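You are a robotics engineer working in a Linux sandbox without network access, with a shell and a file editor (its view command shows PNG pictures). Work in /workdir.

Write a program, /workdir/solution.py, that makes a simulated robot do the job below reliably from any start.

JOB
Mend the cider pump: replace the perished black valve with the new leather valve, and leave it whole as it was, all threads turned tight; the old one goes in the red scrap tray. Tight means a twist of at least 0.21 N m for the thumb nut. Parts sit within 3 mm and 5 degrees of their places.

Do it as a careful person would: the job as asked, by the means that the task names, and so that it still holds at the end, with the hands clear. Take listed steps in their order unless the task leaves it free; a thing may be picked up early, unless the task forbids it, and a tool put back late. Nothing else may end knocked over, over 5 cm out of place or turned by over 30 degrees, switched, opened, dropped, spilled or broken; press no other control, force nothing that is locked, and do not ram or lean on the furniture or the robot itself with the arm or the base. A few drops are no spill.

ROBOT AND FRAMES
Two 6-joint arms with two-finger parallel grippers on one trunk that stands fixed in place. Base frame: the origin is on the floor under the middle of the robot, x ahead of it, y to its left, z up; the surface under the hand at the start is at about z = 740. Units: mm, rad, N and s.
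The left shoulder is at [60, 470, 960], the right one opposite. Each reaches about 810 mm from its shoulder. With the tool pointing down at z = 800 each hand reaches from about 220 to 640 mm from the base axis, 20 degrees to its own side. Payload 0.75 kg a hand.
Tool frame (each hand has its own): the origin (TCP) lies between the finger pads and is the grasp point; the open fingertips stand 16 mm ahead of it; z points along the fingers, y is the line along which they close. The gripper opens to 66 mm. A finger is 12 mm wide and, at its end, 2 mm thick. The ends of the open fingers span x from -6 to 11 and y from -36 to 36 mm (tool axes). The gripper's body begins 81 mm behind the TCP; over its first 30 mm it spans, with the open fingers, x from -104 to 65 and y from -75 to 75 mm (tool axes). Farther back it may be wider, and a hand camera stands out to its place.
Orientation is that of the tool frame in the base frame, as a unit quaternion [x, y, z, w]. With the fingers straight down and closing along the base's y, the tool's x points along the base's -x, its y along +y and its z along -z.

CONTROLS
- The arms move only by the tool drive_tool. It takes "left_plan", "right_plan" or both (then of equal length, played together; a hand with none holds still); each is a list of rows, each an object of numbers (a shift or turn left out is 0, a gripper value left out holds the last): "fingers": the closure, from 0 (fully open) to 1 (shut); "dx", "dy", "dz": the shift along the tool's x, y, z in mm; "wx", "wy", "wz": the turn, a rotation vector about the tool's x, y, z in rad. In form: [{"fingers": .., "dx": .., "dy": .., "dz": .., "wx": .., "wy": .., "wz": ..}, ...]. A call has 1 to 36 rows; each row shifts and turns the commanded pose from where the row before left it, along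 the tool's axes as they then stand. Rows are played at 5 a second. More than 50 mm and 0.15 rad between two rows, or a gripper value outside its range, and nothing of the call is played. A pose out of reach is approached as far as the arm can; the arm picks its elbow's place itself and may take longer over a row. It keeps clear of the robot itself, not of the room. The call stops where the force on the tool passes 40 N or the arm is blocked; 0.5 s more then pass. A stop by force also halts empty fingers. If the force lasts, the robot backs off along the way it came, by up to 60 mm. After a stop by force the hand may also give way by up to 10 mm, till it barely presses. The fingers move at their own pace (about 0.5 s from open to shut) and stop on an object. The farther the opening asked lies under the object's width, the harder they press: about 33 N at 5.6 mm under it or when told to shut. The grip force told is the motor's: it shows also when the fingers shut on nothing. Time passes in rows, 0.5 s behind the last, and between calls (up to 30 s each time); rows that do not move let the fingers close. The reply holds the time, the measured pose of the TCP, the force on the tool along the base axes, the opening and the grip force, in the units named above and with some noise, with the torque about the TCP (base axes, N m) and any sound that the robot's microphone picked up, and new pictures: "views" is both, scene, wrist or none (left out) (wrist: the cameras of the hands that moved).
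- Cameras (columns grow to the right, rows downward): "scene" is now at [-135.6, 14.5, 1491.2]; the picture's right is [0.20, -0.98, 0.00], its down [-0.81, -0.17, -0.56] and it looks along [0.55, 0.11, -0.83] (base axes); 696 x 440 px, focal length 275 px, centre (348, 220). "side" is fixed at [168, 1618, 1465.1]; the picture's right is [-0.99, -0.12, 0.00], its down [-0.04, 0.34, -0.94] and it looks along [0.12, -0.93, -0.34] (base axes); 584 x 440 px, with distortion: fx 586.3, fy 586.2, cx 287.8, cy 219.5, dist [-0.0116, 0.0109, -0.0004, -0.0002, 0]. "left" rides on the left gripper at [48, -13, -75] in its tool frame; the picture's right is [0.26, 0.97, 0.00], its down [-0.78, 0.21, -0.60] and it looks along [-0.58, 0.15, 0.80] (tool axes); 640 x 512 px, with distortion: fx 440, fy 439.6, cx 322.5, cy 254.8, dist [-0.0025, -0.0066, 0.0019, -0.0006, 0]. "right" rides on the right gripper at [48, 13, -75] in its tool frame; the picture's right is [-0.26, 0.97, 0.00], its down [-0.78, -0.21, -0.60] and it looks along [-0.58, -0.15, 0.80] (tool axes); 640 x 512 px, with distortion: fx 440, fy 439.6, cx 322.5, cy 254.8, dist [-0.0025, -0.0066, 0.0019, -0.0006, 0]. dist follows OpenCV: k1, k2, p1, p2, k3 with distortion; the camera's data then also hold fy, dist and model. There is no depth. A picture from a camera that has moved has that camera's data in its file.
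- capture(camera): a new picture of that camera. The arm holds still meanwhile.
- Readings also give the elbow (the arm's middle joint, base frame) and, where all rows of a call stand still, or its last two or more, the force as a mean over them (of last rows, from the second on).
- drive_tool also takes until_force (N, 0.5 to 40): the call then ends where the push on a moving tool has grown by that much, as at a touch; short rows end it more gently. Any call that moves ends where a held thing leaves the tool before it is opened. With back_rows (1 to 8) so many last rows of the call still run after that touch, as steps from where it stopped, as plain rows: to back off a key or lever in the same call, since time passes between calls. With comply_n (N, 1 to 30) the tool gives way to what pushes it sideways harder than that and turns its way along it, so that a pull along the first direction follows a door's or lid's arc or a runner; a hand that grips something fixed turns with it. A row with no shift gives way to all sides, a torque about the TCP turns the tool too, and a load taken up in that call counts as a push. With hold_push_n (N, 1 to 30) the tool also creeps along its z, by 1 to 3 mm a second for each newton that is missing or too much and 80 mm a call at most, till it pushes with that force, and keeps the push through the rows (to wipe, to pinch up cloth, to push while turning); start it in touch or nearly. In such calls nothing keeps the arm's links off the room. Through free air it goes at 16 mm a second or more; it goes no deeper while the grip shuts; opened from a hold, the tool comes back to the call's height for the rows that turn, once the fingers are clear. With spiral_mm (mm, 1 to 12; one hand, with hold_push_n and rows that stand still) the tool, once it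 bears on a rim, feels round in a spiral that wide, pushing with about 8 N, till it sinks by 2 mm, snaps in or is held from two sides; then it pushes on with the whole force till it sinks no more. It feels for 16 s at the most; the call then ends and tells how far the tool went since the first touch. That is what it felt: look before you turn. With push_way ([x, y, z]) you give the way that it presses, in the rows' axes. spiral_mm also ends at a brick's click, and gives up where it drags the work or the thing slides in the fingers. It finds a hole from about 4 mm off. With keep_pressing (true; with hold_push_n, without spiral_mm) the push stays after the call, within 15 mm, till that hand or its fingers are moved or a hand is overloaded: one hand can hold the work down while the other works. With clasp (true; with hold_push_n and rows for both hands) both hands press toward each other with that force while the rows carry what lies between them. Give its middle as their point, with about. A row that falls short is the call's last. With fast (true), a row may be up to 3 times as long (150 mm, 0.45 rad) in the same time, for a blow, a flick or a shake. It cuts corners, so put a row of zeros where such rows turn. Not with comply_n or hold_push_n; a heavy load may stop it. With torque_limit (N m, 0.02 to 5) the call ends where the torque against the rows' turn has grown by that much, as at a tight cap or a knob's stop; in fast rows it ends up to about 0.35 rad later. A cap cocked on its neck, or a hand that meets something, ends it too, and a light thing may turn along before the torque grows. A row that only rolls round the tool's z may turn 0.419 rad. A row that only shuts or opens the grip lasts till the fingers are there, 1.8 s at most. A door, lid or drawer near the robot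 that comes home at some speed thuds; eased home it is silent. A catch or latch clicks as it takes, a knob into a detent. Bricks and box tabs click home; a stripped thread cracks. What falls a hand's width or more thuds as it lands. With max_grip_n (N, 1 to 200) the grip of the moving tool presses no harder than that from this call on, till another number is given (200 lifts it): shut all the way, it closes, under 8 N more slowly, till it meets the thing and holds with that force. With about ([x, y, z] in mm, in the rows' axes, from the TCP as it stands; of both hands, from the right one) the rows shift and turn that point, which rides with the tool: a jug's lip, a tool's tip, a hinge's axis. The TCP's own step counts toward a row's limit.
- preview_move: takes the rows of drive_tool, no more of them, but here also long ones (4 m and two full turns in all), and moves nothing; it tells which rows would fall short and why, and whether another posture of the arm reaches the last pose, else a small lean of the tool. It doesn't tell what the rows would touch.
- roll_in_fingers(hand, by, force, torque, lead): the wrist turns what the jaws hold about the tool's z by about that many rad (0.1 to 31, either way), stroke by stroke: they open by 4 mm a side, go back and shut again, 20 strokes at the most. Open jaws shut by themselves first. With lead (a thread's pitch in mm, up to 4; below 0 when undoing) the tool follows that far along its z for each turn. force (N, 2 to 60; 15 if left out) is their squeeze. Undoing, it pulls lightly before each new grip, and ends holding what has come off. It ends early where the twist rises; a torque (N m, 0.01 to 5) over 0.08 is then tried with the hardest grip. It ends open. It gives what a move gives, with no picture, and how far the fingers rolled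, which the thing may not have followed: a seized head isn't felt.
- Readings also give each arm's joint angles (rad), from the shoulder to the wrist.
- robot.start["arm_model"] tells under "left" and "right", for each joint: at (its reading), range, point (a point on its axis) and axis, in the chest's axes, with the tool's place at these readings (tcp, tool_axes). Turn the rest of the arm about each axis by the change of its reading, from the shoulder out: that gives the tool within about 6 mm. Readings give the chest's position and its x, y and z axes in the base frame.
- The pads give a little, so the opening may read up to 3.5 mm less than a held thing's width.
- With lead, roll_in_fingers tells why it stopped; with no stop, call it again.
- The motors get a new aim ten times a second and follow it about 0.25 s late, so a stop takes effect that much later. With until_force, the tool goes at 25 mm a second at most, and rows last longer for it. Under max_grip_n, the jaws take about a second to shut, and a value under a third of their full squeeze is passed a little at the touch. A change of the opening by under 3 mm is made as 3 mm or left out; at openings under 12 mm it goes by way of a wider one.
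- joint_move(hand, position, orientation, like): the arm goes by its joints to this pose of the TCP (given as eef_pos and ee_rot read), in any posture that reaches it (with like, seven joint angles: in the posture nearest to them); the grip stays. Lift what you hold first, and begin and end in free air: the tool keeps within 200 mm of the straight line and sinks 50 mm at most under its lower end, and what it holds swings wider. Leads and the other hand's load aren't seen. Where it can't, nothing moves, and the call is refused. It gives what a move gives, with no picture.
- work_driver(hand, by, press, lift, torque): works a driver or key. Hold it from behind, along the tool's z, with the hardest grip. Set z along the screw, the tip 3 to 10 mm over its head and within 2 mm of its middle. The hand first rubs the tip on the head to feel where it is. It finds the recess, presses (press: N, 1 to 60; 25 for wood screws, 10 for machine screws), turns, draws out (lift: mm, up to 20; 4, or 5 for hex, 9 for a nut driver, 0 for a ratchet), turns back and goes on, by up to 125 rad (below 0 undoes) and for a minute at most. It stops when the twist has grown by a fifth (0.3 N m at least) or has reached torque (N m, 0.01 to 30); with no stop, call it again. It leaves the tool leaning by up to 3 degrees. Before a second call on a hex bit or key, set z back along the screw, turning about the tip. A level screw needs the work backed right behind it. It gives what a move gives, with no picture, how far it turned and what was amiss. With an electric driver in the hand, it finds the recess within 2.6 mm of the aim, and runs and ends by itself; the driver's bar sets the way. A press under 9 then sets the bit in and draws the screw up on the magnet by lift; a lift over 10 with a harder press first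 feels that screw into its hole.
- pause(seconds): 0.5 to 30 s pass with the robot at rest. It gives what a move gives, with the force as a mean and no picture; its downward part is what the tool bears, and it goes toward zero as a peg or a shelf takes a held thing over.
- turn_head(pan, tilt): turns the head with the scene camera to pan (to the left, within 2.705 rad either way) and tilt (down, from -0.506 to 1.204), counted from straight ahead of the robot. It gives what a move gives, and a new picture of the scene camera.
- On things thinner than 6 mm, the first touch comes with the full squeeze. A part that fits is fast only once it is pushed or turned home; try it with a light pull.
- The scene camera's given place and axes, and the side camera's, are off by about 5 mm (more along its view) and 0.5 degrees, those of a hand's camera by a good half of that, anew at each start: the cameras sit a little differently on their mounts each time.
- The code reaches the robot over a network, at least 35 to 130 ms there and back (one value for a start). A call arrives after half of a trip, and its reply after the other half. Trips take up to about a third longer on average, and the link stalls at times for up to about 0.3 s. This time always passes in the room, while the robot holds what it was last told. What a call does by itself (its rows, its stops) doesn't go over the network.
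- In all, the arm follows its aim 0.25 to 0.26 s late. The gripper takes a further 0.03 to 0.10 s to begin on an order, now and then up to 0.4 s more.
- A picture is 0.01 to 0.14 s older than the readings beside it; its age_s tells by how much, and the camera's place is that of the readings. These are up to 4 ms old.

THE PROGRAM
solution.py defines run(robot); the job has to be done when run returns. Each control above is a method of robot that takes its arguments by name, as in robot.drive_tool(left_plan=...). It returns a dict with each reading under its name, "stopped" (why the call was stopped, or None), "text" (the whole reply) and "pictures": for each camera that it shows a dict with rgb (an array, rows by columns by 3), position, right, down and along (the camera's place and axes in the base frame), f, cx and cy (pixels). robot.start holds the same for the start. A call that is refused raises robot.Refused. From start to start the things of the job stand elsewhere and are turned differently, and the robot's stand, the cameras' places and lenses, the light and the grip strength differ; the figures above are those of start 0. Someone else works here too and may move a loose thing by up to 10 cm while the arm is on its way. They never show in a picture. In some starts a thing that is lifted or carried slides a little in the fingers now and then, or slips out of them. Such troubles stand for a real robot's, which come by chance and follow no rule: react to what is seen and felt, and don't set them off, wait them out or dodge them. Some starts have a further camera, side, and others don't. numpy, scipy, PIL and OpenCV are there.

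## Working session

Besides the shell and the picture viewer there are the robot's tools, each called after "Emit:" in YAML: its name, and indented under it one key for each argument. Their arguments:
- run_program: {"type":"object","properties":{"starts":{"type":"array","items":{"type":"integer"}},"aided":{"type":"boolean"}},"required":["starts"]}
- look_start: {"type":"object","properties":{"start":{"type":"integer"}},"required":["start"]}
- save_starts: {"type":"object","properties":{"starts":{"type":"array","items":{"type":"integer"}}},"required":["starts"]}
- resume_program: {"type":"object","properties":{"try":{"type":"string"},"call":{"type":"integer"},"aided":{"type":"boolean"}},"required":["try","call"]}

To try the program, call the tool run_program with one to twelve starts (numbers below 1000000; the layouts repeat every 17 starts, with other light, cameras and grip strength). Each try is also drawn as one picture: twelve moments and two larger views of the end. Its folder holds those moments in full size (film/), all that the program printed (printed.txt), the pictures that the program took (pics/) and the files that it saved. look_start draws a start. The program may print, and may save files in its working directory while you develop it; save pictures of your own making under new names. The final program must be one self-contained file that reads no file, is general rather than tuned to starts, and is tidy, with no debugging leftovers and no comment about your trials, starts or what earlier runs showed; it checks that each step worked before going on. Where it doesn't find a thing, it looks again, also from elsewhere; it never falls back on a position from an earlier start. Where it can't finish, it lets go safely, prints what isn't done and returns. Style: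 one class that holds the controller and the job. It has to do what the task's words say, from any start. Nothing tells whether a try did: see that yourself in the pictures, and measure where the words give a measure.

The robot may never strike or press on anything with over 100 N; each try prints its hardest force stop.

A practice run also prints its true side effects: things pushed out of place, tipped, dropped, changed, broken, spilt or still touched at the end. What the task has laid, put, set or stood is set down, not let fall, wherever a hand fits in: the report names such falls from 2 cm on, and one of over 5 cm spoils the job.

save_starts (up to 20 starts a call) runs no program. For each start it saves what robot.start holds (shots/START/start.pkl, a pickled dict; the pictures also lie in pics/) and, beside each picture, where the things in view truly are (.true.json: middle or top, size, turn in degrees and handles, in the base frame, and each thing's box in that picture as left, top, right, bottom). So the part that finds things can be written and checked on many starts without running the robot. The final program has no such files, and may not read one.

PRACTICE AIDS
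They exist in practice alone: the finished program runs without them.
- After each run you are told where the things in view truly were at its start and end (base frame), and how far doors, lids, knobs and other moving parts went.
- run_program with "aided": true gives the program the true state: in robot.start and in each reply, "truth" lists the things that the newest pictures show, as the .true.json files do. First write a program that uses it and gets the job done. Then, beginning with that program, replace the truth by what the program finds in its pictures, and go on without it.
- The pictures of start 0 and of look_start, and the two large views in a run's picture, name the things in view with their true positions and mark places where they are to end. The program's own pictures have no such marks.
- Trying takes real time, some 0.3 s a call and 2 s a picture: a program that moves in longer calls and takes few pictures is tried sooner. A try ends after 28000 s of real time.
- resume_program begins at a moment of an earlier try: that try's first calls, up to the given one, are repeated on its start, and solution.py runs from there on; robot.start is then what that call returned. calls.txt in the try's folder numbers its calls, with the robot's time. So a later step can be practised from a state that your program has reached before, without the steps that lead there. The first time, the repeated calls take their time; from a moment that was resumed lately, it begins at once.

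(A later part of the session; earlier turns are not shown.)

```bash
cd /workdir; cat src/a_geom.py src/b_solid.py src/c_parts.py
```

```text
from itertools import product
from types import SimpleNamespace as Record

import cv2
import numpy as np
from scipy.optimize import least_squares
from scipy.spatial.transform import Rotation

# ---------------------------------------------------------------- geometry

TABLE = 740.0
BENCH = ((200.0, 620.0), (-560.0, 560.0))  # the x and y of the table that the hands can get at
UP = np.array([0.0, 0.0, 1.0])


def turn(vector):
    return Rotation.from_rotvec(np.array(vector, float)).as_matrix()


def turn_of(matrix):
    return Rotation.from_matrix(matrix[:3, :3]).as_rotvec()


def frame(position=(0, 0, 0), rotation=None):
    pose = np.eye(4)
    pose[:3, 3] = position
    if rotation is not None:
        pose[:3, :3] = rotation
    return pose


def inverse(pose):
    return frame(-pose[:3, :3].T @ pose[:3, 3], pose[:3, :3].T)


def apply(pose, points):
    return np.asarray(points, float) @ pose[:3, :3].T + pose[:3, 3]


def unit(vector):
    vector = np.asarray(vector, float)
    return vector / (np.linalg.norm(vector, axis=-1, keepdims=True) + 1e-12)


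def wrap(angle):
    return (angle + np.pi) % (2 * np.pi) - np.pi


def heading(vector):
    return float(np.arctan2(vector[1], vector[0]))


def level(angle):
    return np.array([np.cos(angle), np.sin(angle), 0.0])


def aligning(a, b):
    """The least rotation that takes direction a to direction b."""
    axis = np.cross(unit(a), unit(b))
    return turn(unit(axis) * np.arctan2(np.linalg.norm(axis), unit(a) @ unit(b)))


def nudged(pose, step, pivot):
    """The pose shifted by step[:3] and turned by step[3:] about the pivot, in the outer axes."""
    rotation = turn(step[3:])
    return frame(pivot + step[:3] + rotation @ (pose[:3, 3] - pivot), rotation @ pose[:3, :3])


def standing(x, y, z, yaw=0.0):
    return frame((x, y, z), turn(UP * yaw))


def backed(tool, back=0.0, up=0.0):
    """The tool's pose drawn back along its fingers and raised."""
    return frame(UP * up - tool[:3, 2] * back) @ tool


# ---------------------------------------------------------------- solids and their outlines

def round_solid(stuff, radius, low, high, x=0.0, y=0.0, top=None, bore=0.0, rims='lh'):
    """An upright cylinder, cone or tube; rims names those of its low and high rims that show."""
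    return Record(stuff=stuff, place=frame((x, y, low)), half=None, radius=radius, bore=bore,
                  top=radius if top is None else top, length=high - low, rims=rims)


def pipe(stuff, radius, start, end, rims=''):
    way = np.subtract(end, start)
    return Record(stuff=stuff, place=frame(start, aligning(UP, way)), half=None, radius=radius,
                  bore=0.0, top=radius, length=np.linalg.norm(way), rims=rims)


def block(stuff, length, width, low, high, x=0.0, y=0.0, rims='lhs'):
    """A box; rims names those of its low, high and side edges that show."""
    return Record(stuff=stuff, place=frame((x, y, (low + high) / 2)),
                  half=np.array([length, width, high - low]) / 2, rims=rims)


def placed(solids, pose):
    return [Record(**{**vars(solid), 'place': pose @ solid.place}) for solid in solids]


def middle_of(solids):
    return np.mean([solid.place[:3, 3] for solid in solids], 0)


def entry(solid, origin, rays):
    """Where each ray origin + t * ray enters the solid (t; inf where it misses)."""
    back = inverse(solid.place)
    o, d = apply(back, origin), rays @ back[:3, :3].T + 1e-9
    if solid.half is not None:
        a, b = (-solid.half - o) / d, (solid.half - o) / d
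        near, far = np.minimum(a, b).max(1), np.maximum(a, b).min(1)
        return np.where((near < far) & (near > 0), near, np.inf)

    def crossing(radius, slope):
        r = radius + slope * o[2]
        qa = d[:, 0] ** 2 + d[:, 1] ** 2 - (slope * d[:, 2]) ** 2
        qb = o[0] * d[:, 0] + o[1] * d[:, 1] - slope * r * d[:, 2]
        square = qb ** 2 - qa * (o[0] ** 2 + o[1] ** 2 - r ** 2)
        root = np.sqrt(np.where(square > 0, square, np.nan))
        return (-qb - root) / qa, (-qb + root) / qa

    slope = (solid.top - solid.radius) / solid.length
    a, b = -o[2] / d[:, 2], (solid.length - o[2]) / d[:, 2]
    near, far = np.minimum(a, b), np.maximum(a, b)
    at = o + near[:, None] * d
    across = np.hypot(at[:, 0], at[:, 1])
    first = np.where((across <= solid.radius + slope * at[:, 2]) & (across >= solid.bore), near, np.inf)
    walls = [crossing(solid.radius, slope)[0]] + ([crossing(solid.bore, 0.0)[1]] if solid.bore else [])
    for wall in walls:
        first = np.where((wall > near) & (wall < far) & (wall < first), wall, first)
    return np.where(first > 0, first, np.inf)


def cast(scene, origin, rays):
    """The nearest hit of each ray among (solids, pose) pairs, and the stuff that it is made of."""
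    depth, stuff = np.full(len(rays), np.inf), np.zeros(len(rays), int)
    for solids, pose in scene:
        back = inverse(pose)
        o, d = apply(back, origin), rays @ back[:3, :3].T
        for solid in solids:
            t = entry(solid, o, d)
            stuff = np.where(t < depth, solid.stuff, stuff)
            depth = np.minimum(t, depth)
    return depth, stuff


def outline(solids, eye, spacing):
    """Points and tangents along the rims, edges and silhouettes of solids as seen from the eye."""
    points, tangents = [], []
    for solid in solids:
        lines, rings = [], []
        if solid.half is not None:
            for axis in range(3):
                for signs in ((1, 1), (1, -1), (-1, 1), (-1, -1)):
                    corner = np.roll((1,) + signs, axis) * solid.half
                    if ('s' if axis == 2 else 'h' if corner[2] > 0 else 'l') in solid.rims:
                        lines.append((corner, corner * np.roll((-1, 1, 1), axis)))
        else:
            o = apply(inverse(solid.place), eye)
            slope = (solid.top - solid.radius) / solid.length
            cosine = (solid.radius + slope * o[2]) / (np.hypot(o[0], o[1]) + 1e-9)
            if abs(cosine) < 1:
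                for side in (-1, 1):
                    out = level(heading(o) + side * np.arccos(cosine))
                    lines.append((out * solid.radius, out * solid.top + UP * solid.length))
            if 'l' in solid.rims:
                rings.append((solid.radius, 0.0))
            if 'h' in solid.rims:
                rings.append((solid.top, solid.length))
            if solid.bore and 'b' in solid.rims:
                rings.append((solid.bore, solid.length))
        local = [np.zeros((0, 6))]
        for a, b in lines:
            count = int(round(np.linalg.norm(b - a) / spacing))
            along = (np.arange(count)[:, None] + 0.5) / max(count, 1)
            local.append(np.hstack([a + along * (b - a), np.tile(unit(b - a), (count, 1))]))
        for radius, z in rings:
            angle = np.linspace(0, 2 * np.pi, max(10, int(2 * np.pi * radius / spacing)), endpoint=False)
            c, s = np.cos(angle), np.sin(angle)
            local.append(np.column_stack([radius * c, radius * s, z + 0 * c, -s, c, 0 * c]))
        local = np.vstack(local)
        points.append(apply(solid.place, local[:, :3]))
        tangents.append(local[:, 3:] @ solid.place[:3, :3].T)
    return np.vstack(points), np.vstack(tangents)


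def distance(solids, pose, points):
    """How far each point lies outside the solids."""
    local, least = apply(inverse(pose), points), np.full(len(points), np.inf)
    for solid in solids:
        at = (local - solid.place[:3, 3]) @ solid.place[:3, :3]
        if solid.half is not None:
            beyond = np.abs(at) - solid.half
        else:
            across = np.hypot(at[:, 0], at[:, 1])
            radius = solid.radius + (solid.top - solid.radius) * np.clip(at[:, 2] / solid.length, 0, 1)
            beyond = np.column_stack([np.maximum(across - radius, (solid.bore or -np.inf) - across),
                                      np.abs(at[:, 2] - solid.length / 2) - solid.length / 2])
        least = np.minimum(least, np.linalg.norm(np.maximum(beyond, 0), axis=1) + np.minimum(beyond.max(1), 0))
    return least


def skin(solids, spacing):
    """Points all over the faces of the solids."""
    found = []
    for solid in solids:
        if solid.half is not None:
            grid = np.stack(np.meshgrid(*[np.linspace(-half, half, int(2 * half / spacing) + 2)
                                          for half in solid.half]), -1).reshape(-1, 3)
            local = grid[(np.abs(grid) >= solid.half).any(1)]
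        else:
            rings = [(solid.radius + (solid.top - solid.radius) * share, solid.length * share)
                     for share in np.linspace(0, 1, int(solid.length / spacing) + 2)]
            rings += [(radius, z) for outer, z in ((solid.radius, 0), (solid.top, solid.length))
                      for radius in np.arange(outer - spacing, solid.bore, -spacing)]
            local = np.array([level(angle) * radius + UP * z for radius, z in rings
                              for angle in np.linspace(0, 2 * np.pi, int(6.3 * radius / spacing) + 3)[1:]])
        found.append(apply(solid.place, local))
    return np.vstack(found)

# ---------------------------------------------------------------- the parts, each about its own bottom middle
# In the foot's axes x runs along the line of the two tie rods and the spout points along -y.

OTHER, WOOD, STEEL, GREEN, COPPER, BRASS, LEATHER, RED, RUBBER = range(9)
ROD_X, ROD_TOP, THREAD_PITCH = 58.0, 163.0, 1.25

FOOT = [block(WOOD, 220, 150, 0.4, 24), block(GREEN, 149.6, 37.6, 24, 34),
        round_solid(GREEN, 38.3, 24, 41.6), round_solid(GREEN, 36, 41.6, 50.4, bore=29.6, rims='hb'),
        pipe(BRASS, 6.8, (0, 30, 33.8), (0, 72, 33.8))]
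HEAD = [round_solid(GREEN, 28.9, 0, 9.8), round_solid(GREEN, 16.9, 9.8, 23, rims='h'),
        pipe(BRASS, 5.5, (0, -15, 16.6), (0, -45.5, 18.2)), pipe(BRASS, 5.5, (0, -45.5, 18.2), (0, -57.2, 9.6)),
        pipe(BRASS, 5.5, (0, -57.2, 9.6), (0, -60.4, -1.5))]
TRAY = [block(RED, 120, 120, 0, 4, rims='')]
for sign in (-1, 1):
    FOOT += [round_solid(STEEL, 6.5, 34, 38, sign * ROD_X), round_solid(STEEL, 3.9, 38, ROD_TOP, sign * ROD_X, rims='')]
    HEAD += [round_solid(GREEN, 11.8, 0, 9.8, sign * ROD_X), block(GREEN, 24, 17.7, 0, 9.6, sign * 38.3)]
    TRAY += [block(RED, 4, 116, 4, 25, x=sign * 63, rims='h'), block(RED, 116, 4, 4, 25, y=sign * 63, rims='h')]
BARREL = [round_solid(COPPER, 27.8, 0, 100, rims='l')]
KNOB = [round_solid(STEEL, 5.8, -20, 0, rims=''), round_solid(WOOD, 11.9, 0, 12, rims='l'),
        round_solid(WOOD, 11.9, 12, 18, top=18, rims=''), round_solid(WOOD, 18, 18, 32, rims=''),
        round_solid(WOOD, 18, 32, 36, top=15.5, rims=''), round_solid(WOOD, 15.5, 36, 38.5, top=5, rims='')]
NUT = [round_solid(BRASS, 9, 0, 6.4, rims='l'), round_solid(BRASS, 14, 6.4, 17.7, bore=4, rims='lhb')]
NEW_VALVE = [round_solid(LEATHER, 27, 0, 4, rims='h'), round_solid(BRASS, 12, 4, 18)]
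OLD_VALVE = [round_solid(RUBBER, 27, 0, 4, rims='h'), round_solid(RUBBER, 12, 4, 18, rims='h')]
GUARD = [round_solid(STEEL, 22.5, 0, 3, bore=16, rims='h'), round_solid(STEEL, 22.5, 21, 27)]
DISH = [round_solid(OTHER, 76, 0, 12, bore=48)]
ROBOT = [block(OTHER, 600, 1400, 700, 832, x=-110)] + [round_solid(OTHER, 70, 832, 1050, 60, y) for y in (-470, 470)]


def part(solids, quality=0.5, colour=0.4, yaws=(0.0,), **grip):
    """A part counts as seen from that quality and colour of fit on, and is sought at those yaws.

    It is gripped with the pad point (tool axes) on its axis at height, from jaws opened to opening, which then
    read within widths. The tool has one of the leans, comes in from the standoff, and frees the part by a lift."""
    points = skin(solids, 9.0)
    return Record(solids=solids, skin=points, radius=np.hypot(*points.T[:2]).max(), top=points[:, 2].max(),
                  quality=quality, colour=colour, yaws=yaws, **grip)


NUT_GRIP = dict(pad=(0, 0, 8), height=12, opening=38, widths=(22, 30), leans=(0, 0.2, 0.4, 0.55), lift=20,
                standoff=32)
VALVE_GRIP = dict(pad=(2, 0, 12), height=13, opening=40, widths=(18, 27), leans=(0.6, 0.75, 0.9, 0.3, 0), lift=32,
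                  standoff=50)
NUTS = ('first nut', 'second nut')
PARTS = {
    'foot': part(FOOT, colour=0.3, yaws=np.arange(-12, 0) * np.pi / 12),
    'tray': part(TRAY, quality=0.45, yaws=np.arange(6) * np.pi / 12),
    'head': part(HEAD, colour=0.0), 'knob': part(KNOB), 'dish': part(DISH),
    'barrel': part(BARREL, colour=0.2, pad=(0, 0, 5), height=76, opening=66, widths=(50, 58),
                   leans=(1.22, 1.12, 1.35), lift=40, standoff=55),
    'guard': part(GUARD, pad=(2, 0, 6), height=23.5, opening=58, widths=(39, 48), leans=(0.6, 0.75, 0.9), lift=30,
                  standoff=50),
    'old valve': part(OLD_VALVE, quality=0.3, **VALVE_GRIP),
    'new valve': part(NEW_VALVE, quality=0.6, colour=0.3, **VALVE_GRIP),
    **{name: part(NUT, quality=0.55, colour=0.2, **NUT_GRIP) for name in NUTS}}

# Where each part belongs: on which other part, and at which place in that part's axes.
SEATS = {'old valve': ('foot', frame((0, 0, 42))), 'guard': ('foot', frame((0, 0, 46))),
         'barrel': ('foot', frame((0, 0, 46))), 'head': ('barrel', frame((0, 0, 100))),
         'knob': ('head', frame((0, 0, 40))),
         NUTS[0]: ('foot', frame((-ROD_X, 0, 156))), NUTS[1]: ('foot', frame((ROD_X, 0, 156)))}
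SUNK_KNOB = frame((0, 0, 23))
TRAY_FLOOR = frame((0, 0, 4))


def grasp(name, way, lean):
    """The tool's pose, in the part's axes, that grips it from that heading and with that lean."""
    axes = aimed(way, lean)
    return frame(UP * PARTS[name].height - axes @ PARTS[name].pad, axes)
```

```bash
cd /workdir; cat src/d_view.py src/e_arm.py src/f_body.py
```

```text
# ---------------------------------------------------------------- pictures

def make_view(picture, pose):
    """An undistorted picture whose camera stands at the pose (axes: right, down, along)."""
    focal = np.array([picture['f'], picture.get('fy', picture['f'])], float)
    centre = np.array([picture['cx'], picture['cy']], float)
    rgb = np.ascontiguousarray(picture['rgb'][..., :3])
    if picture.get('dist') is not None:
        lens = np.array([[focal[0], 0, centre[0]], [0, focal[1], centre[1]], [0, 0, 1]])
        rgb = cv2.undistort(rgb, lens, np.array(picture['dist'], float))
    tone = cv2.GaussianBlur(16 * np.sqrt(rgb.astype(np.float32)), (0, 0), 0.7)
    free = np.zeros(rgb.shape[:2], bool)
    free[5:-5, 5:-5] = True
    return Record(rgb=rgb, tone=tone, focal=focal, centre=centre, pose=pose, free=free, clues=None)


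def camera_pose(picture):
    axes = np.column_stack([picture['right'], picture['down'], picture['along']])
    return frame(picture['position'], Rotation.from_matrix(axes).as_matrix())


def project(view, points):
    seen = apply(inverse(view.pose), points)
    return seen[..., :2] / np.maximum(seen[..., 2:], 1.0) * view.focal + view.centre


def rays_of(view, pixels):
    flat = (np.asarray(pixels, float) - view.centre) / view.focal
    return np.concatenate([flat, np.ones(flat.shape[:-1] + (1,))], -1) @ view.pose[:3, :3].T


def on_level(view, pixels, z):
    rays, eye = rays_of(view, pixels), view.pose[:3, 3]
    return eye + rays * (z - eye[2]) / np.minimum(rays[..., 2:], -1e-3)


def pick(image, pixels):
    column = np.clip(np.rint(pixels[..., 0]).astype(int), 0, image.shape[1] - 1)
    row = np.clip(np.rint(pixels[..., 1]).astype(int), 0, image.shape[0] - 1)
    return image[row, column]


def image_normals(view, points, tangents):
    pixels = project(view, points)
    along = unit(project(view, points + 0.1 * tangents) - pixels)
    return pixels, np.column_stack([along[:, 1], -along[:, 0]])


def profiles(image, pixels, normals, offsets):
    """The picture's values along each normal, averaged a little across it."""
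    total = 0
    for side in (-1.5, 0.0, 1.5):
        at = (pixels + side * normals[:, ::-1] * (1, -1))[:, None] + offsets[None, :, None] * normals[:, None]
        at = at.astype(np.float32)
        total = total + cv2.remap(image, at[..., 0], at[..., 1], cv2.INTER_LINEAR,
                                  borderMode=cv2.BORDER_REPLICATE)
    return total / 3


def best_peak(strength, score, offsets):
    """For each row the offset, between samples, of the peak of strength with the best score."""
    peak = (strength[:, 1:-1] >= strength[:, 2:]) & (strength[:, 1:-1] > strength[:, :-2])
    score = score[:, 1:-1] * peak
    rows, at = np.arange(len(score)), score.argmax(1) + 1
    a, b, c = strength[rows, at - 1], strength[rows, at], strength[rows, at + 1]
    shift = np.clip(0.5 * (a - c) / (a - 2 * b + c - 1e-6), -1, 1) * (offsets[1] - offsets[0])
    return offsets[at] + shift, b * (score.max(1) > 0)


# ---------------------------------------------------------------- the fingers, as the hand camera sees them

FINGER_BACK, FINGER_TIP_BACK = (-26.15, 6.65, -50.0), (-2.07, -0.07, 16.34)
FINGER_TIP_FRONT, FINGER_FRONT = (8.14, 0.02, 16.52), (17.05, 22.3, -30.0)
FINGER_TIP_OUTER = (8.14, 1.38, 16.06)
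FINGER_ROOT = [(22, 7, -42), (22, 60, -42), (-26, 7, -50), (-26, 60, -50), (20, 7, -64), (20, 60, -64)]


def finger_points(points, width, side):
    return (np.array(points, float) + (0, width / 2, 0)) * (1, side, 1)


def calibrate(picture, mount, width):
    """The hand camera's pose in the tool frame, from the straight edges of the open fingers."""
    points, tangents = [], []
    for side in (-1, 1):
        corner = FINGER_TIP_OUTER if side * mount[1, 3] > 0 else FINGER_TIP_FRONT
        for ends, span in (((FINGER_BACK, FINGER_TIP_BACK), (0.1, 0.95, 30)),
                           ((FINGER_TIP_BACK, FINGER_TIP_FRONT), (0.2, 0.8, 12)),
                           ((corner, FINGER_FRONT), (0.06, 0.7, 25))):
            a, b = finger_points(ends, width, side)
            points.append(a + np.linspace(*span)[:, None] * (b - a))
            tangents.append(np.tile(unit(b - a) * side, (span[2], 1)))
    points, tangents = np.vstack(points), np.vstack(tangents)
    view = make_view(picture, mount)
    bright = cv2.GaussianBlur(view.rgb.astype(np.float32), (0, 0), 0.8).max(2)
    spread = np.array([3, 3, 3, 0.004, 0.004, 0.004])
    step = np.zeros(6)
    for reach in (45, 30, 20, 12, 6, 3):
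        view.pose = nudged(mount, step, mount[:3, 3])
        pixels, normals = image_normals(view, points, tangents)
        offsets = np.arange(-reach - 4, reach + 4.1, 0.5)
        values = profiles(bright, pixels, normals, offsets)
        rise = values[:, 8:-4] - values[:, 4:-8]
        shift, strength = best_peak(rise, rise * (values[:, :-12] < 70), offsets[6:-6])
        good = (strength > 15) & pick(view.free, pixels)
        found = pixels + shift[:, None] * normals

        def misfit(trial):
            view.pose = nudged(mount, trial, mount[:3, 3])
            return np.r_[((project(view, points) - found) * normals).sum(1)[good], trial / spread]

        step = least_squares(misfit, step, loss='cauchy', f_scale=max(1, reach / 5), x_scale=spread).x
    return nudged(mount, step, mount[:3, 3]), np.sum(np.abs(misfit(step)[:-6]) < 1.2) / len(points)


def mask_fingers(view, mount, width):
    """Marks the fingers' share of a hand camera's picture as not free."""
    tool_view = Record(pose=mount, focal=view.focal, centre=view.centre)
    mask = np.zeros(view.free.shape, np.uint8)
    blade = [FINGER_BACK, FINGER_TIP_BACK, FINGER_TIP_FRONT, FINGER_TIP_OUTER, FINGER_FRONT, (-29, 7.4, -58),
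             (20, 29, -45), (18, 7, -58)]
    for side in (-1, 1):
        for piece in (blade, FINGER_ROOT):
            corners = project(tool_view, finger_points(piece, width, side))
            cv2.fillConvexPoly(mask, cv2.convexHull(np.rint(corners).astype(np.int32)), 1)
    view.free &= cv2.dilate(mask, np.ones((9, 9), np.uint8)) == 0


# ---------------------------------------------------------------- fitting a part's outline to a picture

def visible_outline(view, solids, pose, others, pixel_spacing):
    eye = view.pose[:3, 3]
    middle = apply(pose, middle_of(solids))
    spacing = pixel_spacing * np.linalg.norm(middle - eye) / view.focal[0]
    points, tangents = outline(solids, apply(inverse(pose), eye), spacing)
    keep = pick(view.free, project(view, apply(pose, points)))
    points, tangents = points[keep], tangents[keep]
    rays = apply(pose, points) - eye
    depth, _ = cast([(solids, pose)] + list(others), eye, rays)
    keep = (1 - depth) * np.linalg.norm(rays, axis=1) < 0.8
    return points[keep], tangents[keep]


def refine(view, solids, pose, guess, spread, others, reaches):
    """Draws the outline onto the picture's edges; spread is how far the pose may stray from the guess."""
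    middle = middle_of(solids)
    result = Record(pose=pose, quality=0.0, count=0, weight=np.diag(spread ** -2.0))
    for reach in reaches:
        points, tangents = visible_outline(view, solids, pose, others, 5.0)
        if len(points) < 15:
            return Record(pose=pose, quality=0.0, count=0, weight=result.weight)
        pixels, normals = image_normals(view, apply(pose, points), tangents @ pose[:3, :3].T)
        offsets = np.arange(-reach - 1.5, reach + 1.6, 0.5)
        values = profiles(view.tone, pixels, normals, offsets)
        rise = np.linalg.norm(values[:, 2:] - values[:, :-2], axis=2)
        offsets = offsets[1:-1]
        shift, strength = best_peak(rise, np.minimum(rise, 25) * np.exp(-(offsets / reach) ** 2), offsets)
        found, trust = pixels + shift[:, None] * normals, np.clip((strength - 3) / 9, 0, 1)
        for _ in range(3):
            spots, pivot = apply(pose, points), apply(pose, middle)
            here = project(view, spots)
            error = ((found - here) * normals).sum(1)
            slope = np.column_stack([((project(view, spots + 0.01 * axis) - here) * normals).sum(1) / 0.01
                                     for axis in np.eye(3)])
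            slope = np.hstack([slope, np.cross(spots - pivot, slope)])
            share = 0.25 * trust / (1 + (error / max(0.8, reach / 3)) ** 2)
            weight = slope.T @ (slope * share[:, None]) + np.diag(spread ** -2.0)
            stray = np.r_[pivot - apply(guess, middle), turn_of(pose @ inverse(guess))]
            pose = nudged(pose, np.linalg.solve(weight, slope.T @ (share * error) - stray / spread ** 2), pivot)
        result = Record(pose=pose, quality=float(np.mean(trust * (np.abs(error) < 1.5))), count=len(points),
                        weight=weight)
    return result


# For each stuff that has a colour of its own: log(green / red), log(blue / green), and how far each may stray.
HUES = {GREEN: (0.25, -0.18, 0.22, 0.2), COPPER: (-0.65, -0.42, 0.25, 0.2), BRASS: (-0.34, -0.66, 0.25, 0.22),
        LEATHER: (-0.3, -0.45, 0.14, 0.1), RED: (-0.9, -0.11, 0.4, 0.2)}
EDGE_WAYS = 8


def clues(view):
    """Maps from 0 to 1 of the edges in each of their ways, followed by one for the colour of each stuff."""
    if view.clues is None:
        soft = cv2.GaussianBlur(view.tone, (0, 0), 1.8)
        across, down = cv2.Sobel(soft, -1, 1, 0) / 40, cv2.Sobel(soft, -1, 0, 1) / 40
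        edges = np.stack([np.minimum(np.linalg.norm(across * np.cos(way) + down * np.sin(way), axis=2), 1)
                          for way in np.arange(EDGE_WAYS) * np.pi / EDGE_WAYS], -1)
        edges = np.maximum(edges - 0.6 * np.roll(edges, EDGE_WAYS // 2, -1), 0)
        rgb = (soft / 16) ** 2 + 6
        u, v = np.log(rgb[..., 1] / rgb[..., 0]), np.log(rgb[..., 2] / rgb[..., 1])
        colours = np.zeros(u.shape + (RUBBER + 1,), np.float32)
        for stuff, (u0, v0, du, dv) in HUES.items():
            colours[..., stuff] = np.clip(2 - 2 * np.hypot((u - u0) / du, (v - v0) / dv), 0, 1)
        colours[..., RUBBER] = np.clip((110 - rgb.max(2)) / 40, 0, 1)
        view.clues = np.where(view.free[..., None], np.dstack([edges, colours]), 0.1).astype(np.float32)
    return view.clues


def probes(view, solids, pose, others):
    """The points at which a part should show edges and colours, with the clue and the share of each."""
    eye = view.pose[:3, 3]
    points, tangents = visible_outline(view, solids, pose, others, 7.0)
    _, normals = image_normals(view, apply(pose, points), tangents @ pose[:3, :3].T)
    ways = np.rint(np.arctan2(normals[:, 1], normals[:, 0]) * EDGE_WAYS / np.pi).astype(int) % EDGE_WAYS
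    corners = project(view, apply(pose, skin(solids, 40)))
    low, high = np.maximum(corners.min(0), 0), np.minimum(corners.max(0), view.rgb.shape[1::-1])
    pixels = np.stack(np.meshgrid(*np.linspace(low, high, 24).T), -1).reshape(-1, 2)
    rays = rays_of(view, pixels[pick(view.free, pixels)])
    depth, stuff = cast([(solids, pose)], eye, rays)
    keep = (depth < cast(others, eye, rays)[0]) & np.isin(stuff, [*HUES, RUBBER])
    shares = np.r_[np.full(len(ways), 1 / max(len(ways), 1)), np.full(keep.sum(), 0.6 / max(keep.sum(), 1))]
    return (np.vstack([apply(pose, points), eye + rays[keep] * depth[keep, None]]),
            np.r_[ways, EDGE_WAYS + stuff[keep]], shares)


def agreement(view, pixels, layers, shares):
    maps = clues(view)
    columns = np.clip(np.rint(pixels[..., 0]).astype(int), 0, maps.shape[1] - 1)
    rows = np.clip(np.rint(pixels[..., 1]).astype(int), 0, maps.shape[0] - 1)
    return maps[rows, columns, layers] @ shares


def scan(view, solids, yaws, count):
    """The poses on the table at which a standing part best explains the picture, best first."""
    clues(view)
    whole = Record(**{**vars(view), 'free': np.ones((1, 1), bool)})
    size = np.ptp(skin(solids, 40)[:, 0])
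    pitch, found = 50 + size / 2, []
    for x in np.arange(BENCH[0][0] + pitch / 2, BENCH[0][1] + pitch / 2, pitch):
        for y in np.arange(BENCH[1][0] + pitch / 2, BENCH[1][1] + pitch / 2, pitch):
            depth = apply(inverse(view.pose), (x, y, TABLE))[2]
            beside = np.abs(project(view, (x, y, TABLE)) - view.centre) - view.centre
            if not 60 < depth < 750 or beside.max() * depth / view.focal[0] > pitch / 2:
                continue
            steps = np.linspace(-pitch / 2, pitch / 2, min(41, int(pitch / max(size / 30, depth / 180)) + 2))
            shifts = np.stack(np.meshgrid(steps, steps, [0.0]), -1).reshape(-1, 1, 3)
            for yaw in yaws:
                points, layers, shares = probes(whole, solids, standing(x, y, TABLE, yaw), ())
                score = agreement(view, project(view, points + shifts), layers, shares)
                found.append((score.max(), frame(shifts[score.argmax(), 0]) @ standing(x, y, TABLE, yaw)))
    return [pose for _, pose in sorted(found, key=lambda item: -item[0])[:count]]


def likely_shifts(view, solids, pose, others, reach, count):
    """The shifts in the picture, up to reach pixels, at which the part meets most clues."""
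    points, layers, shares = probes(view, solids, pose, others)
    if len(points) < 10:
        return []
    pixels, steps = project(view, points), np.arange(-(reach // 3), reach // 3 + 1) * 3.0
    shifts = np.stack(np.meshgrid(steps, steps), -1)
    score = agreement(view, pixels + shifts[:, :, None], layers, shares)
    peaks = np.argwhere(score >= cv2.dilate(score, np.ones((5, 5), np.uint8)))
    return [shifts[row, column] for row, column in peaks[np.argsort(-score[tuple(peaks.T)])[:count]]]


def fit(view, solids, guess, spread, others=(), reach=0, tries=3):
    """The pose of a part near the guess, searched up to reach pixels away, and how well it fits."""
    spread = np.array(spread, float)
    starts = [guess]
    middle = apply(guess, middle_of(solids))
    depth = apply(inverse(view.pose), middle)[2]
    for shift in likely_shifts(view, solids, guess, others, reach, tries) if reach else []:
        starts.append(frame(view.pose[:3, :2] @ (shift * depth / view.focal)) @ guess)
    rough = [refine(view, solids, start, guess, spread, others, (10, 8, 6, 4)) for start in starts]
    most = max(1, max(result.count for result in rough))
    best = max(rough, key=lambda result: result.quality * np.sqrt(result.count / most))
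    best = refine(view, solids, best.pose, guess, spread, others, (5, 4, 3, 2.5))
    points, layers, _ = probes(view, solids, best.pose, others)
    coloured = layers >= EDGE_WAYS
    best.colour = agreement(view, project(view, points), layers, coloured / coloured.sum()) if coloured.any() else 1.0
    return best


# ---------------------------------------------------------------- the arms

DOWN = np.diag([-1.0, 1.0, -1.0])
MOVING = [0, 1, 3, 4, 5, 6]


def aimed(way, lean):
    """The tool's axes when it leans from straight down toward the heading way, the jaws closing level."""
    return turn(UP * way) @ turn((0, -lean, 0)) @ DOWN


def make_arm(model, chest):
    """The six moving joints of an arm, as they stand at the model's readings, in the base frame."""
    points = apply(chest, np.array(model['point'])[MOVING])
    return Record(at=np.array(model['at'])[MOVING], limits=np.array(model['range'])[MOVING], points=points,
                  axes=unit(np.array(model['axis'])[MOVING] @ chest[:3, :3].T), shoulder=points[1],
                  tool=chest @ frame(model['tcp'], Rotation.from_matrix(np.array(model['tool_axes']).T).as_matrix()))


def forward(arm, joints):
    """The tool's pose, the joints' points, and how the TCP shifts and the tool turns with each joint."""
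    total, points, axes = np.eye(4), [], []
    turns = Rotation.from_rotvec(arm.axes * (joints - arm.at)[:, None]).as_matrix()
    for point, axis, rotation in zip(arm.points, arm.axes, turns):
        points.append(apply(total, point))
        axes.append(total[:3, :3] @ axis)
        total = total @ frame(point - rotation @ point, rotation)
    tool = total @ arm.tool
    return tool, np.array(points), np.hstack([np.cross(axes, tool[:3, 3] - points), axes]).T


def angle_about(axis, a, b):
    return np.arctan2(axis @ np.cross(a, b), a @ b - (a @ axis) * (b @ axis))


def solve(arm, pose):
    """The joints for a pose, elbow up and wrist bent forward; None if it is out of reach."""
    shoulder, elbow, wrist = arm.points[1], arm.points[2], arm.points[4]
    goal = apply(pose @ inverse(arm.tool), wrist) - shoulder
    upper, fore = elbow - shoulder, wrist - elbow
    cosine = (goal @ goal - upper @ upper - fore @ fore) / (2 * np.linalg.norm(upper) * np.linalg.norm(fore))
    if abs(cosine) >= 1:
        return None
    change = np.zeros(6)
    change[2] = np.arccos(cosine) - angle_about(arm.axes[2], upper, fore)
    change[0] = angle_about(arm.axes[0], wrist - shoulder, goal)
    change[1] = angle_about(arm.axes[1], upper + turn(arm.axes[2] * change[2]) @ fore,
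                            turn(-arm.axes[0] * change[0]) @ goal)
    rest = (turn(arm.axes[0] * change[0]) @ turn(arm.axes[1] * (change[1] + change[2]))).T
    rest = rest @ pose[:3, :3] @ arm.tool[:3, :3].T
    along, pointing = unit(fore), arm.tool[:3, 2]
    change[4] = np.arccos(np.clip(along @ rest @ pointing, -1, 1)) - angle_about(arm.axes[4], along, pointing)
    change[3] = angle_about(arm.axes[3], pointing, rest @ pointing)
    rest = (turn(arm.axes[3] * change[3]) @ turn(arm.axes[4] * change[4])).T @ rest
    change[5] = angle_about(arm.axes[5], arm.tool[:3, 0], rest @ arm.tool[:3, 0])
    return wrap(arm.at + change)


def ease(arm, joints):
    """How far (rad) the joints are from their stops, a straight elbow and a straight wrist."""
    if joints is None:
        return -1.0
    return min(np.min(joints - arm.limits[:, 0]), np.min(arm.limits[:, 1] - joints),
               joints[2] - 0.27, joints[4] - 0.2)


# The tool truly lies off its reading by offsets of the joints, of the arm's stand and of the tool's flange.
ERROR_SPREAD = np.r_[[0.007] * 3, [0.035] * 3, [0.003] * 12, [5.0] * 3, [0.01] * 3, [1.5] * 3, [0.006] * 3]
ERROR_REST = np.r_[[0.7] * 3, [0.004] * 3]


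def carried(offset):
    """How a small shift and turn of a body at one point shows at another point, offset from it."""
    link = np.eye(6)
    link[:3, 3:] = np.cross(np.eye(3), offset).T
    return link


def error_terms(arm, joints):
    tool, _, slopes = forward(arm, joints)
    return np.hstack([slopes, slopes * np.sin(joints), slopes * np.cos(joints),
                      carried(tool[:3, 3] - arm.shoulder), np.kron(np.eye(2), tool[:3, :3])])


# A joint trails its aim by a sag, plus its play in the way that it goes, plus a jerk of chance (rad).
PLAY = np.array([0.0025, 0.013, 0.007, 0.003, 0.004, 0.003])
JERK = np.array([0.002, 0.003, 0.003, 0.0025, 0.003, 0.003])
JOINT_SETS = np.array([[number >> joint & 1 for joint in range(6)] for number in range(1, 64)], bool)


def gap(pose, goal, point):
    """The shift of a point that rides with the pose, and the turn, that lead to the goal."""
    return np.r_[apply(goal, point) - apply(pose, point), turn_of(goal @ inverse(pose))]


def between(poses, step, angle):
    """The poses with so many more between them that no piece is longer than the step and the angle."""
    dense = poses[:1]
    for a, b in zip(poses, poses[1:]):
        shift, twist = b[:3, 3] - a[:3, 3], turn_of(inverse(a) @ b)
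        count = int(max(1, np.ceil(np.linalg.norm(shift) / step), np.ceil(np.linalg.norm(twist) / angle)))
        dense += [frame(a[:3, 3] + shift * share, a[:3, :3] @ turn(twist * share))
                  for share in np.arange(1, count + 1) / count]
    return dense


def paced(arm, path, pace):
    """The joint path cut into rows of about pace mm, shorter at both ends."""
    tools = [forward(arm, joints)[0] for joints in path]
    lengths = [max(np.linalg.norm(b[:3, 3] - a[:3, 3]), min(300, 9 * pace) * np.linalg.norm(turn_of(inverse(a) @ b)))
               for a, b in zip(tools, tools[1:])]
    along = np.cumsum([0] + lengths) + np.arange(len(path)) * 1e-6
    rows = np.arange(int(along[-1] / pace + 2.5))
    marks = np.cumsum(np.minimum(np.minimum(rows + 1, len(rows) - rows), 2.5))
    return np.column_stack([np.interp(marks / marks[-1] * along[-1], along, column) for column in np.array(path).T])


def rows_through(poses):
    steps = [inverse(a) @ b for a, b in zip(poses, poses[1:])]
    return [dict(zip(('dx', 'dy', 'dz', 'wx', 'wy', 'wz'), map(float, np.r_[step[:3, 3], turn_of(step)])))
            for step in steps]


def best_step(slopes, error):
    """The joint step that best takes out the error, sparing joints since each one that moves also jerks."""
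    best = (np.inf, None)
    for chosen in JOINT_SETS:
        step = np.zeros(6)
        part = slopes[:, chosen]
        step[chosen] = np.linalg.solve(part.T @ part + np.eye(chosen.sum()) / 0.05 ** 2, part.T @ error)
        cost = np.sum((slopes @ step - error) ** 2) + np.sum((part * JERK[chosen]) ** 2)
        if cost < best[0]:
            best = (cost, step)
    return best[1]

# ---------------------------------------------------------------- the room that a hand takes up

# Cross sections of a finger along the tool's z: z, least and most x, least and most y beyond the half opening.
FINGER_SECTIONS = np.array([(-76, -21, 21, 0, 24), (-62, -27, 28, 4, 24), (-46, -27, 28, 5, 23),
                            (-20, -15, 19, 3, 14), (0, -8, 13, 1, 6.5), (16.4, -2, 8, 0, 1.5)], float)
HAND_BOXES = [((-21, -75, -104), (21, 75, -74)), ((-104, -27, -142), (-50, 27, -88)),
              ((-50, -20, -136), (-21, 20, -96)), ((21, -28, -95), (62, 28, -66)),
              ((-32, -32, -160), (45, 32, -104)), ((-32, -32, -222), (32, 32, -160))]
HAND_SKIN = skin([Record(place=frame(np.add(low, high) / 2), half=np.subtract(high, low) / 2)
                  for low, high in HAND_BOXES], 9.0)


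def finger_skin():
    points = []
    for z in np.linspace(FINGER_SECTIONS[0, 0], FINGER_SECTIONS[-1, 0], 19):
        x0, x1, y0, y1 = (np.interp(z, FINGER_SECTIONS[:, 0], column) for column in FINGER_SECTIONS.T[1:])
        points += [(x, y, z) for x in np.linspace(x0, x1, int((x1 - x0) / 6) + 2) for y in (y0, y1)]
        points += [(x, (y0 + y1) / 2, z) for x in (x0, x1)]
    return np.array(points)


FINGER_SKIN = finger_skin()


def hand_skin(width, tips=True):
    fingers = FINGER_SKIN if tips else FINGER_SKIN[FINGER_SKIN[:, 2] < 3]
    return np.vstack([HAND_SKIN] + [finger_points(fingers, width, side) for side in (-1, 1)])


def room(arm, joints, tool, points, scene):
    """How much room the forearm and the points (tool axes) have, in margins, which grow away from the TCP."""
    elbow, wrist = forward(arm, joints)[1][[2, 4]]
    margins = np.r_[2 + 0.05 * np.linalg.norm(points, axis=1), [12] * 6]
    girths = np.r_[np.zeros(len(points)), [36] * 6]
    points = np.vstack([apply(tool, points), np.linspace(wrist, elbow, 6)])
    least = min(3.0, np.min((points[:, 2] - TABLE - girths) / margins))
    behind = points[:, 0] < 280
    if behind.any():
        least = min(least, np.min((distance(ROBOT, np.eye(4), points[behind]) - girths[behind]) / margins[behind]))
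    for thing, pose in scene:
        away, reach = points - pose[:3, 3], girths + 3 * margins
        near = (np.hypot(away[:, 0], away[:, 1]) < thing.radius + reach) & (away[:, 2] < thing.top + reach)
        if near.any():
            least = min(least, np.min((distance(thing.solids, pose, points[near]) - girths[near]) / margins[near]))
    return least


def turned(hold, angle, upright):
    """The hold turned anticlockwise about the part's axis, or else about the tool's own."""
    return standing(0, 0, 0, angle) @ hold if upright else hold @ standing(0, 0, 0, -angle)


def longest_run(flags):
    """Where the longest run of true flags begins, and how long it is."""
    changes = np.flatnonzero(np.diff(np.r_[0, flags, 0]))
    return max(zip(changes[::2], changes[1::2] - changes[::2]), key=lambda run: run[1], default=(0, 0))


def safest(merits):
    """Of merits all round a circle, the best one among good neighbours."""
    near = sum(np.roll(np.maximum(merits, 0), shift) * (9 - abs(shift)) for shift in range(-8, 9))
    return int(np.argmax(merits + near / 400))
```

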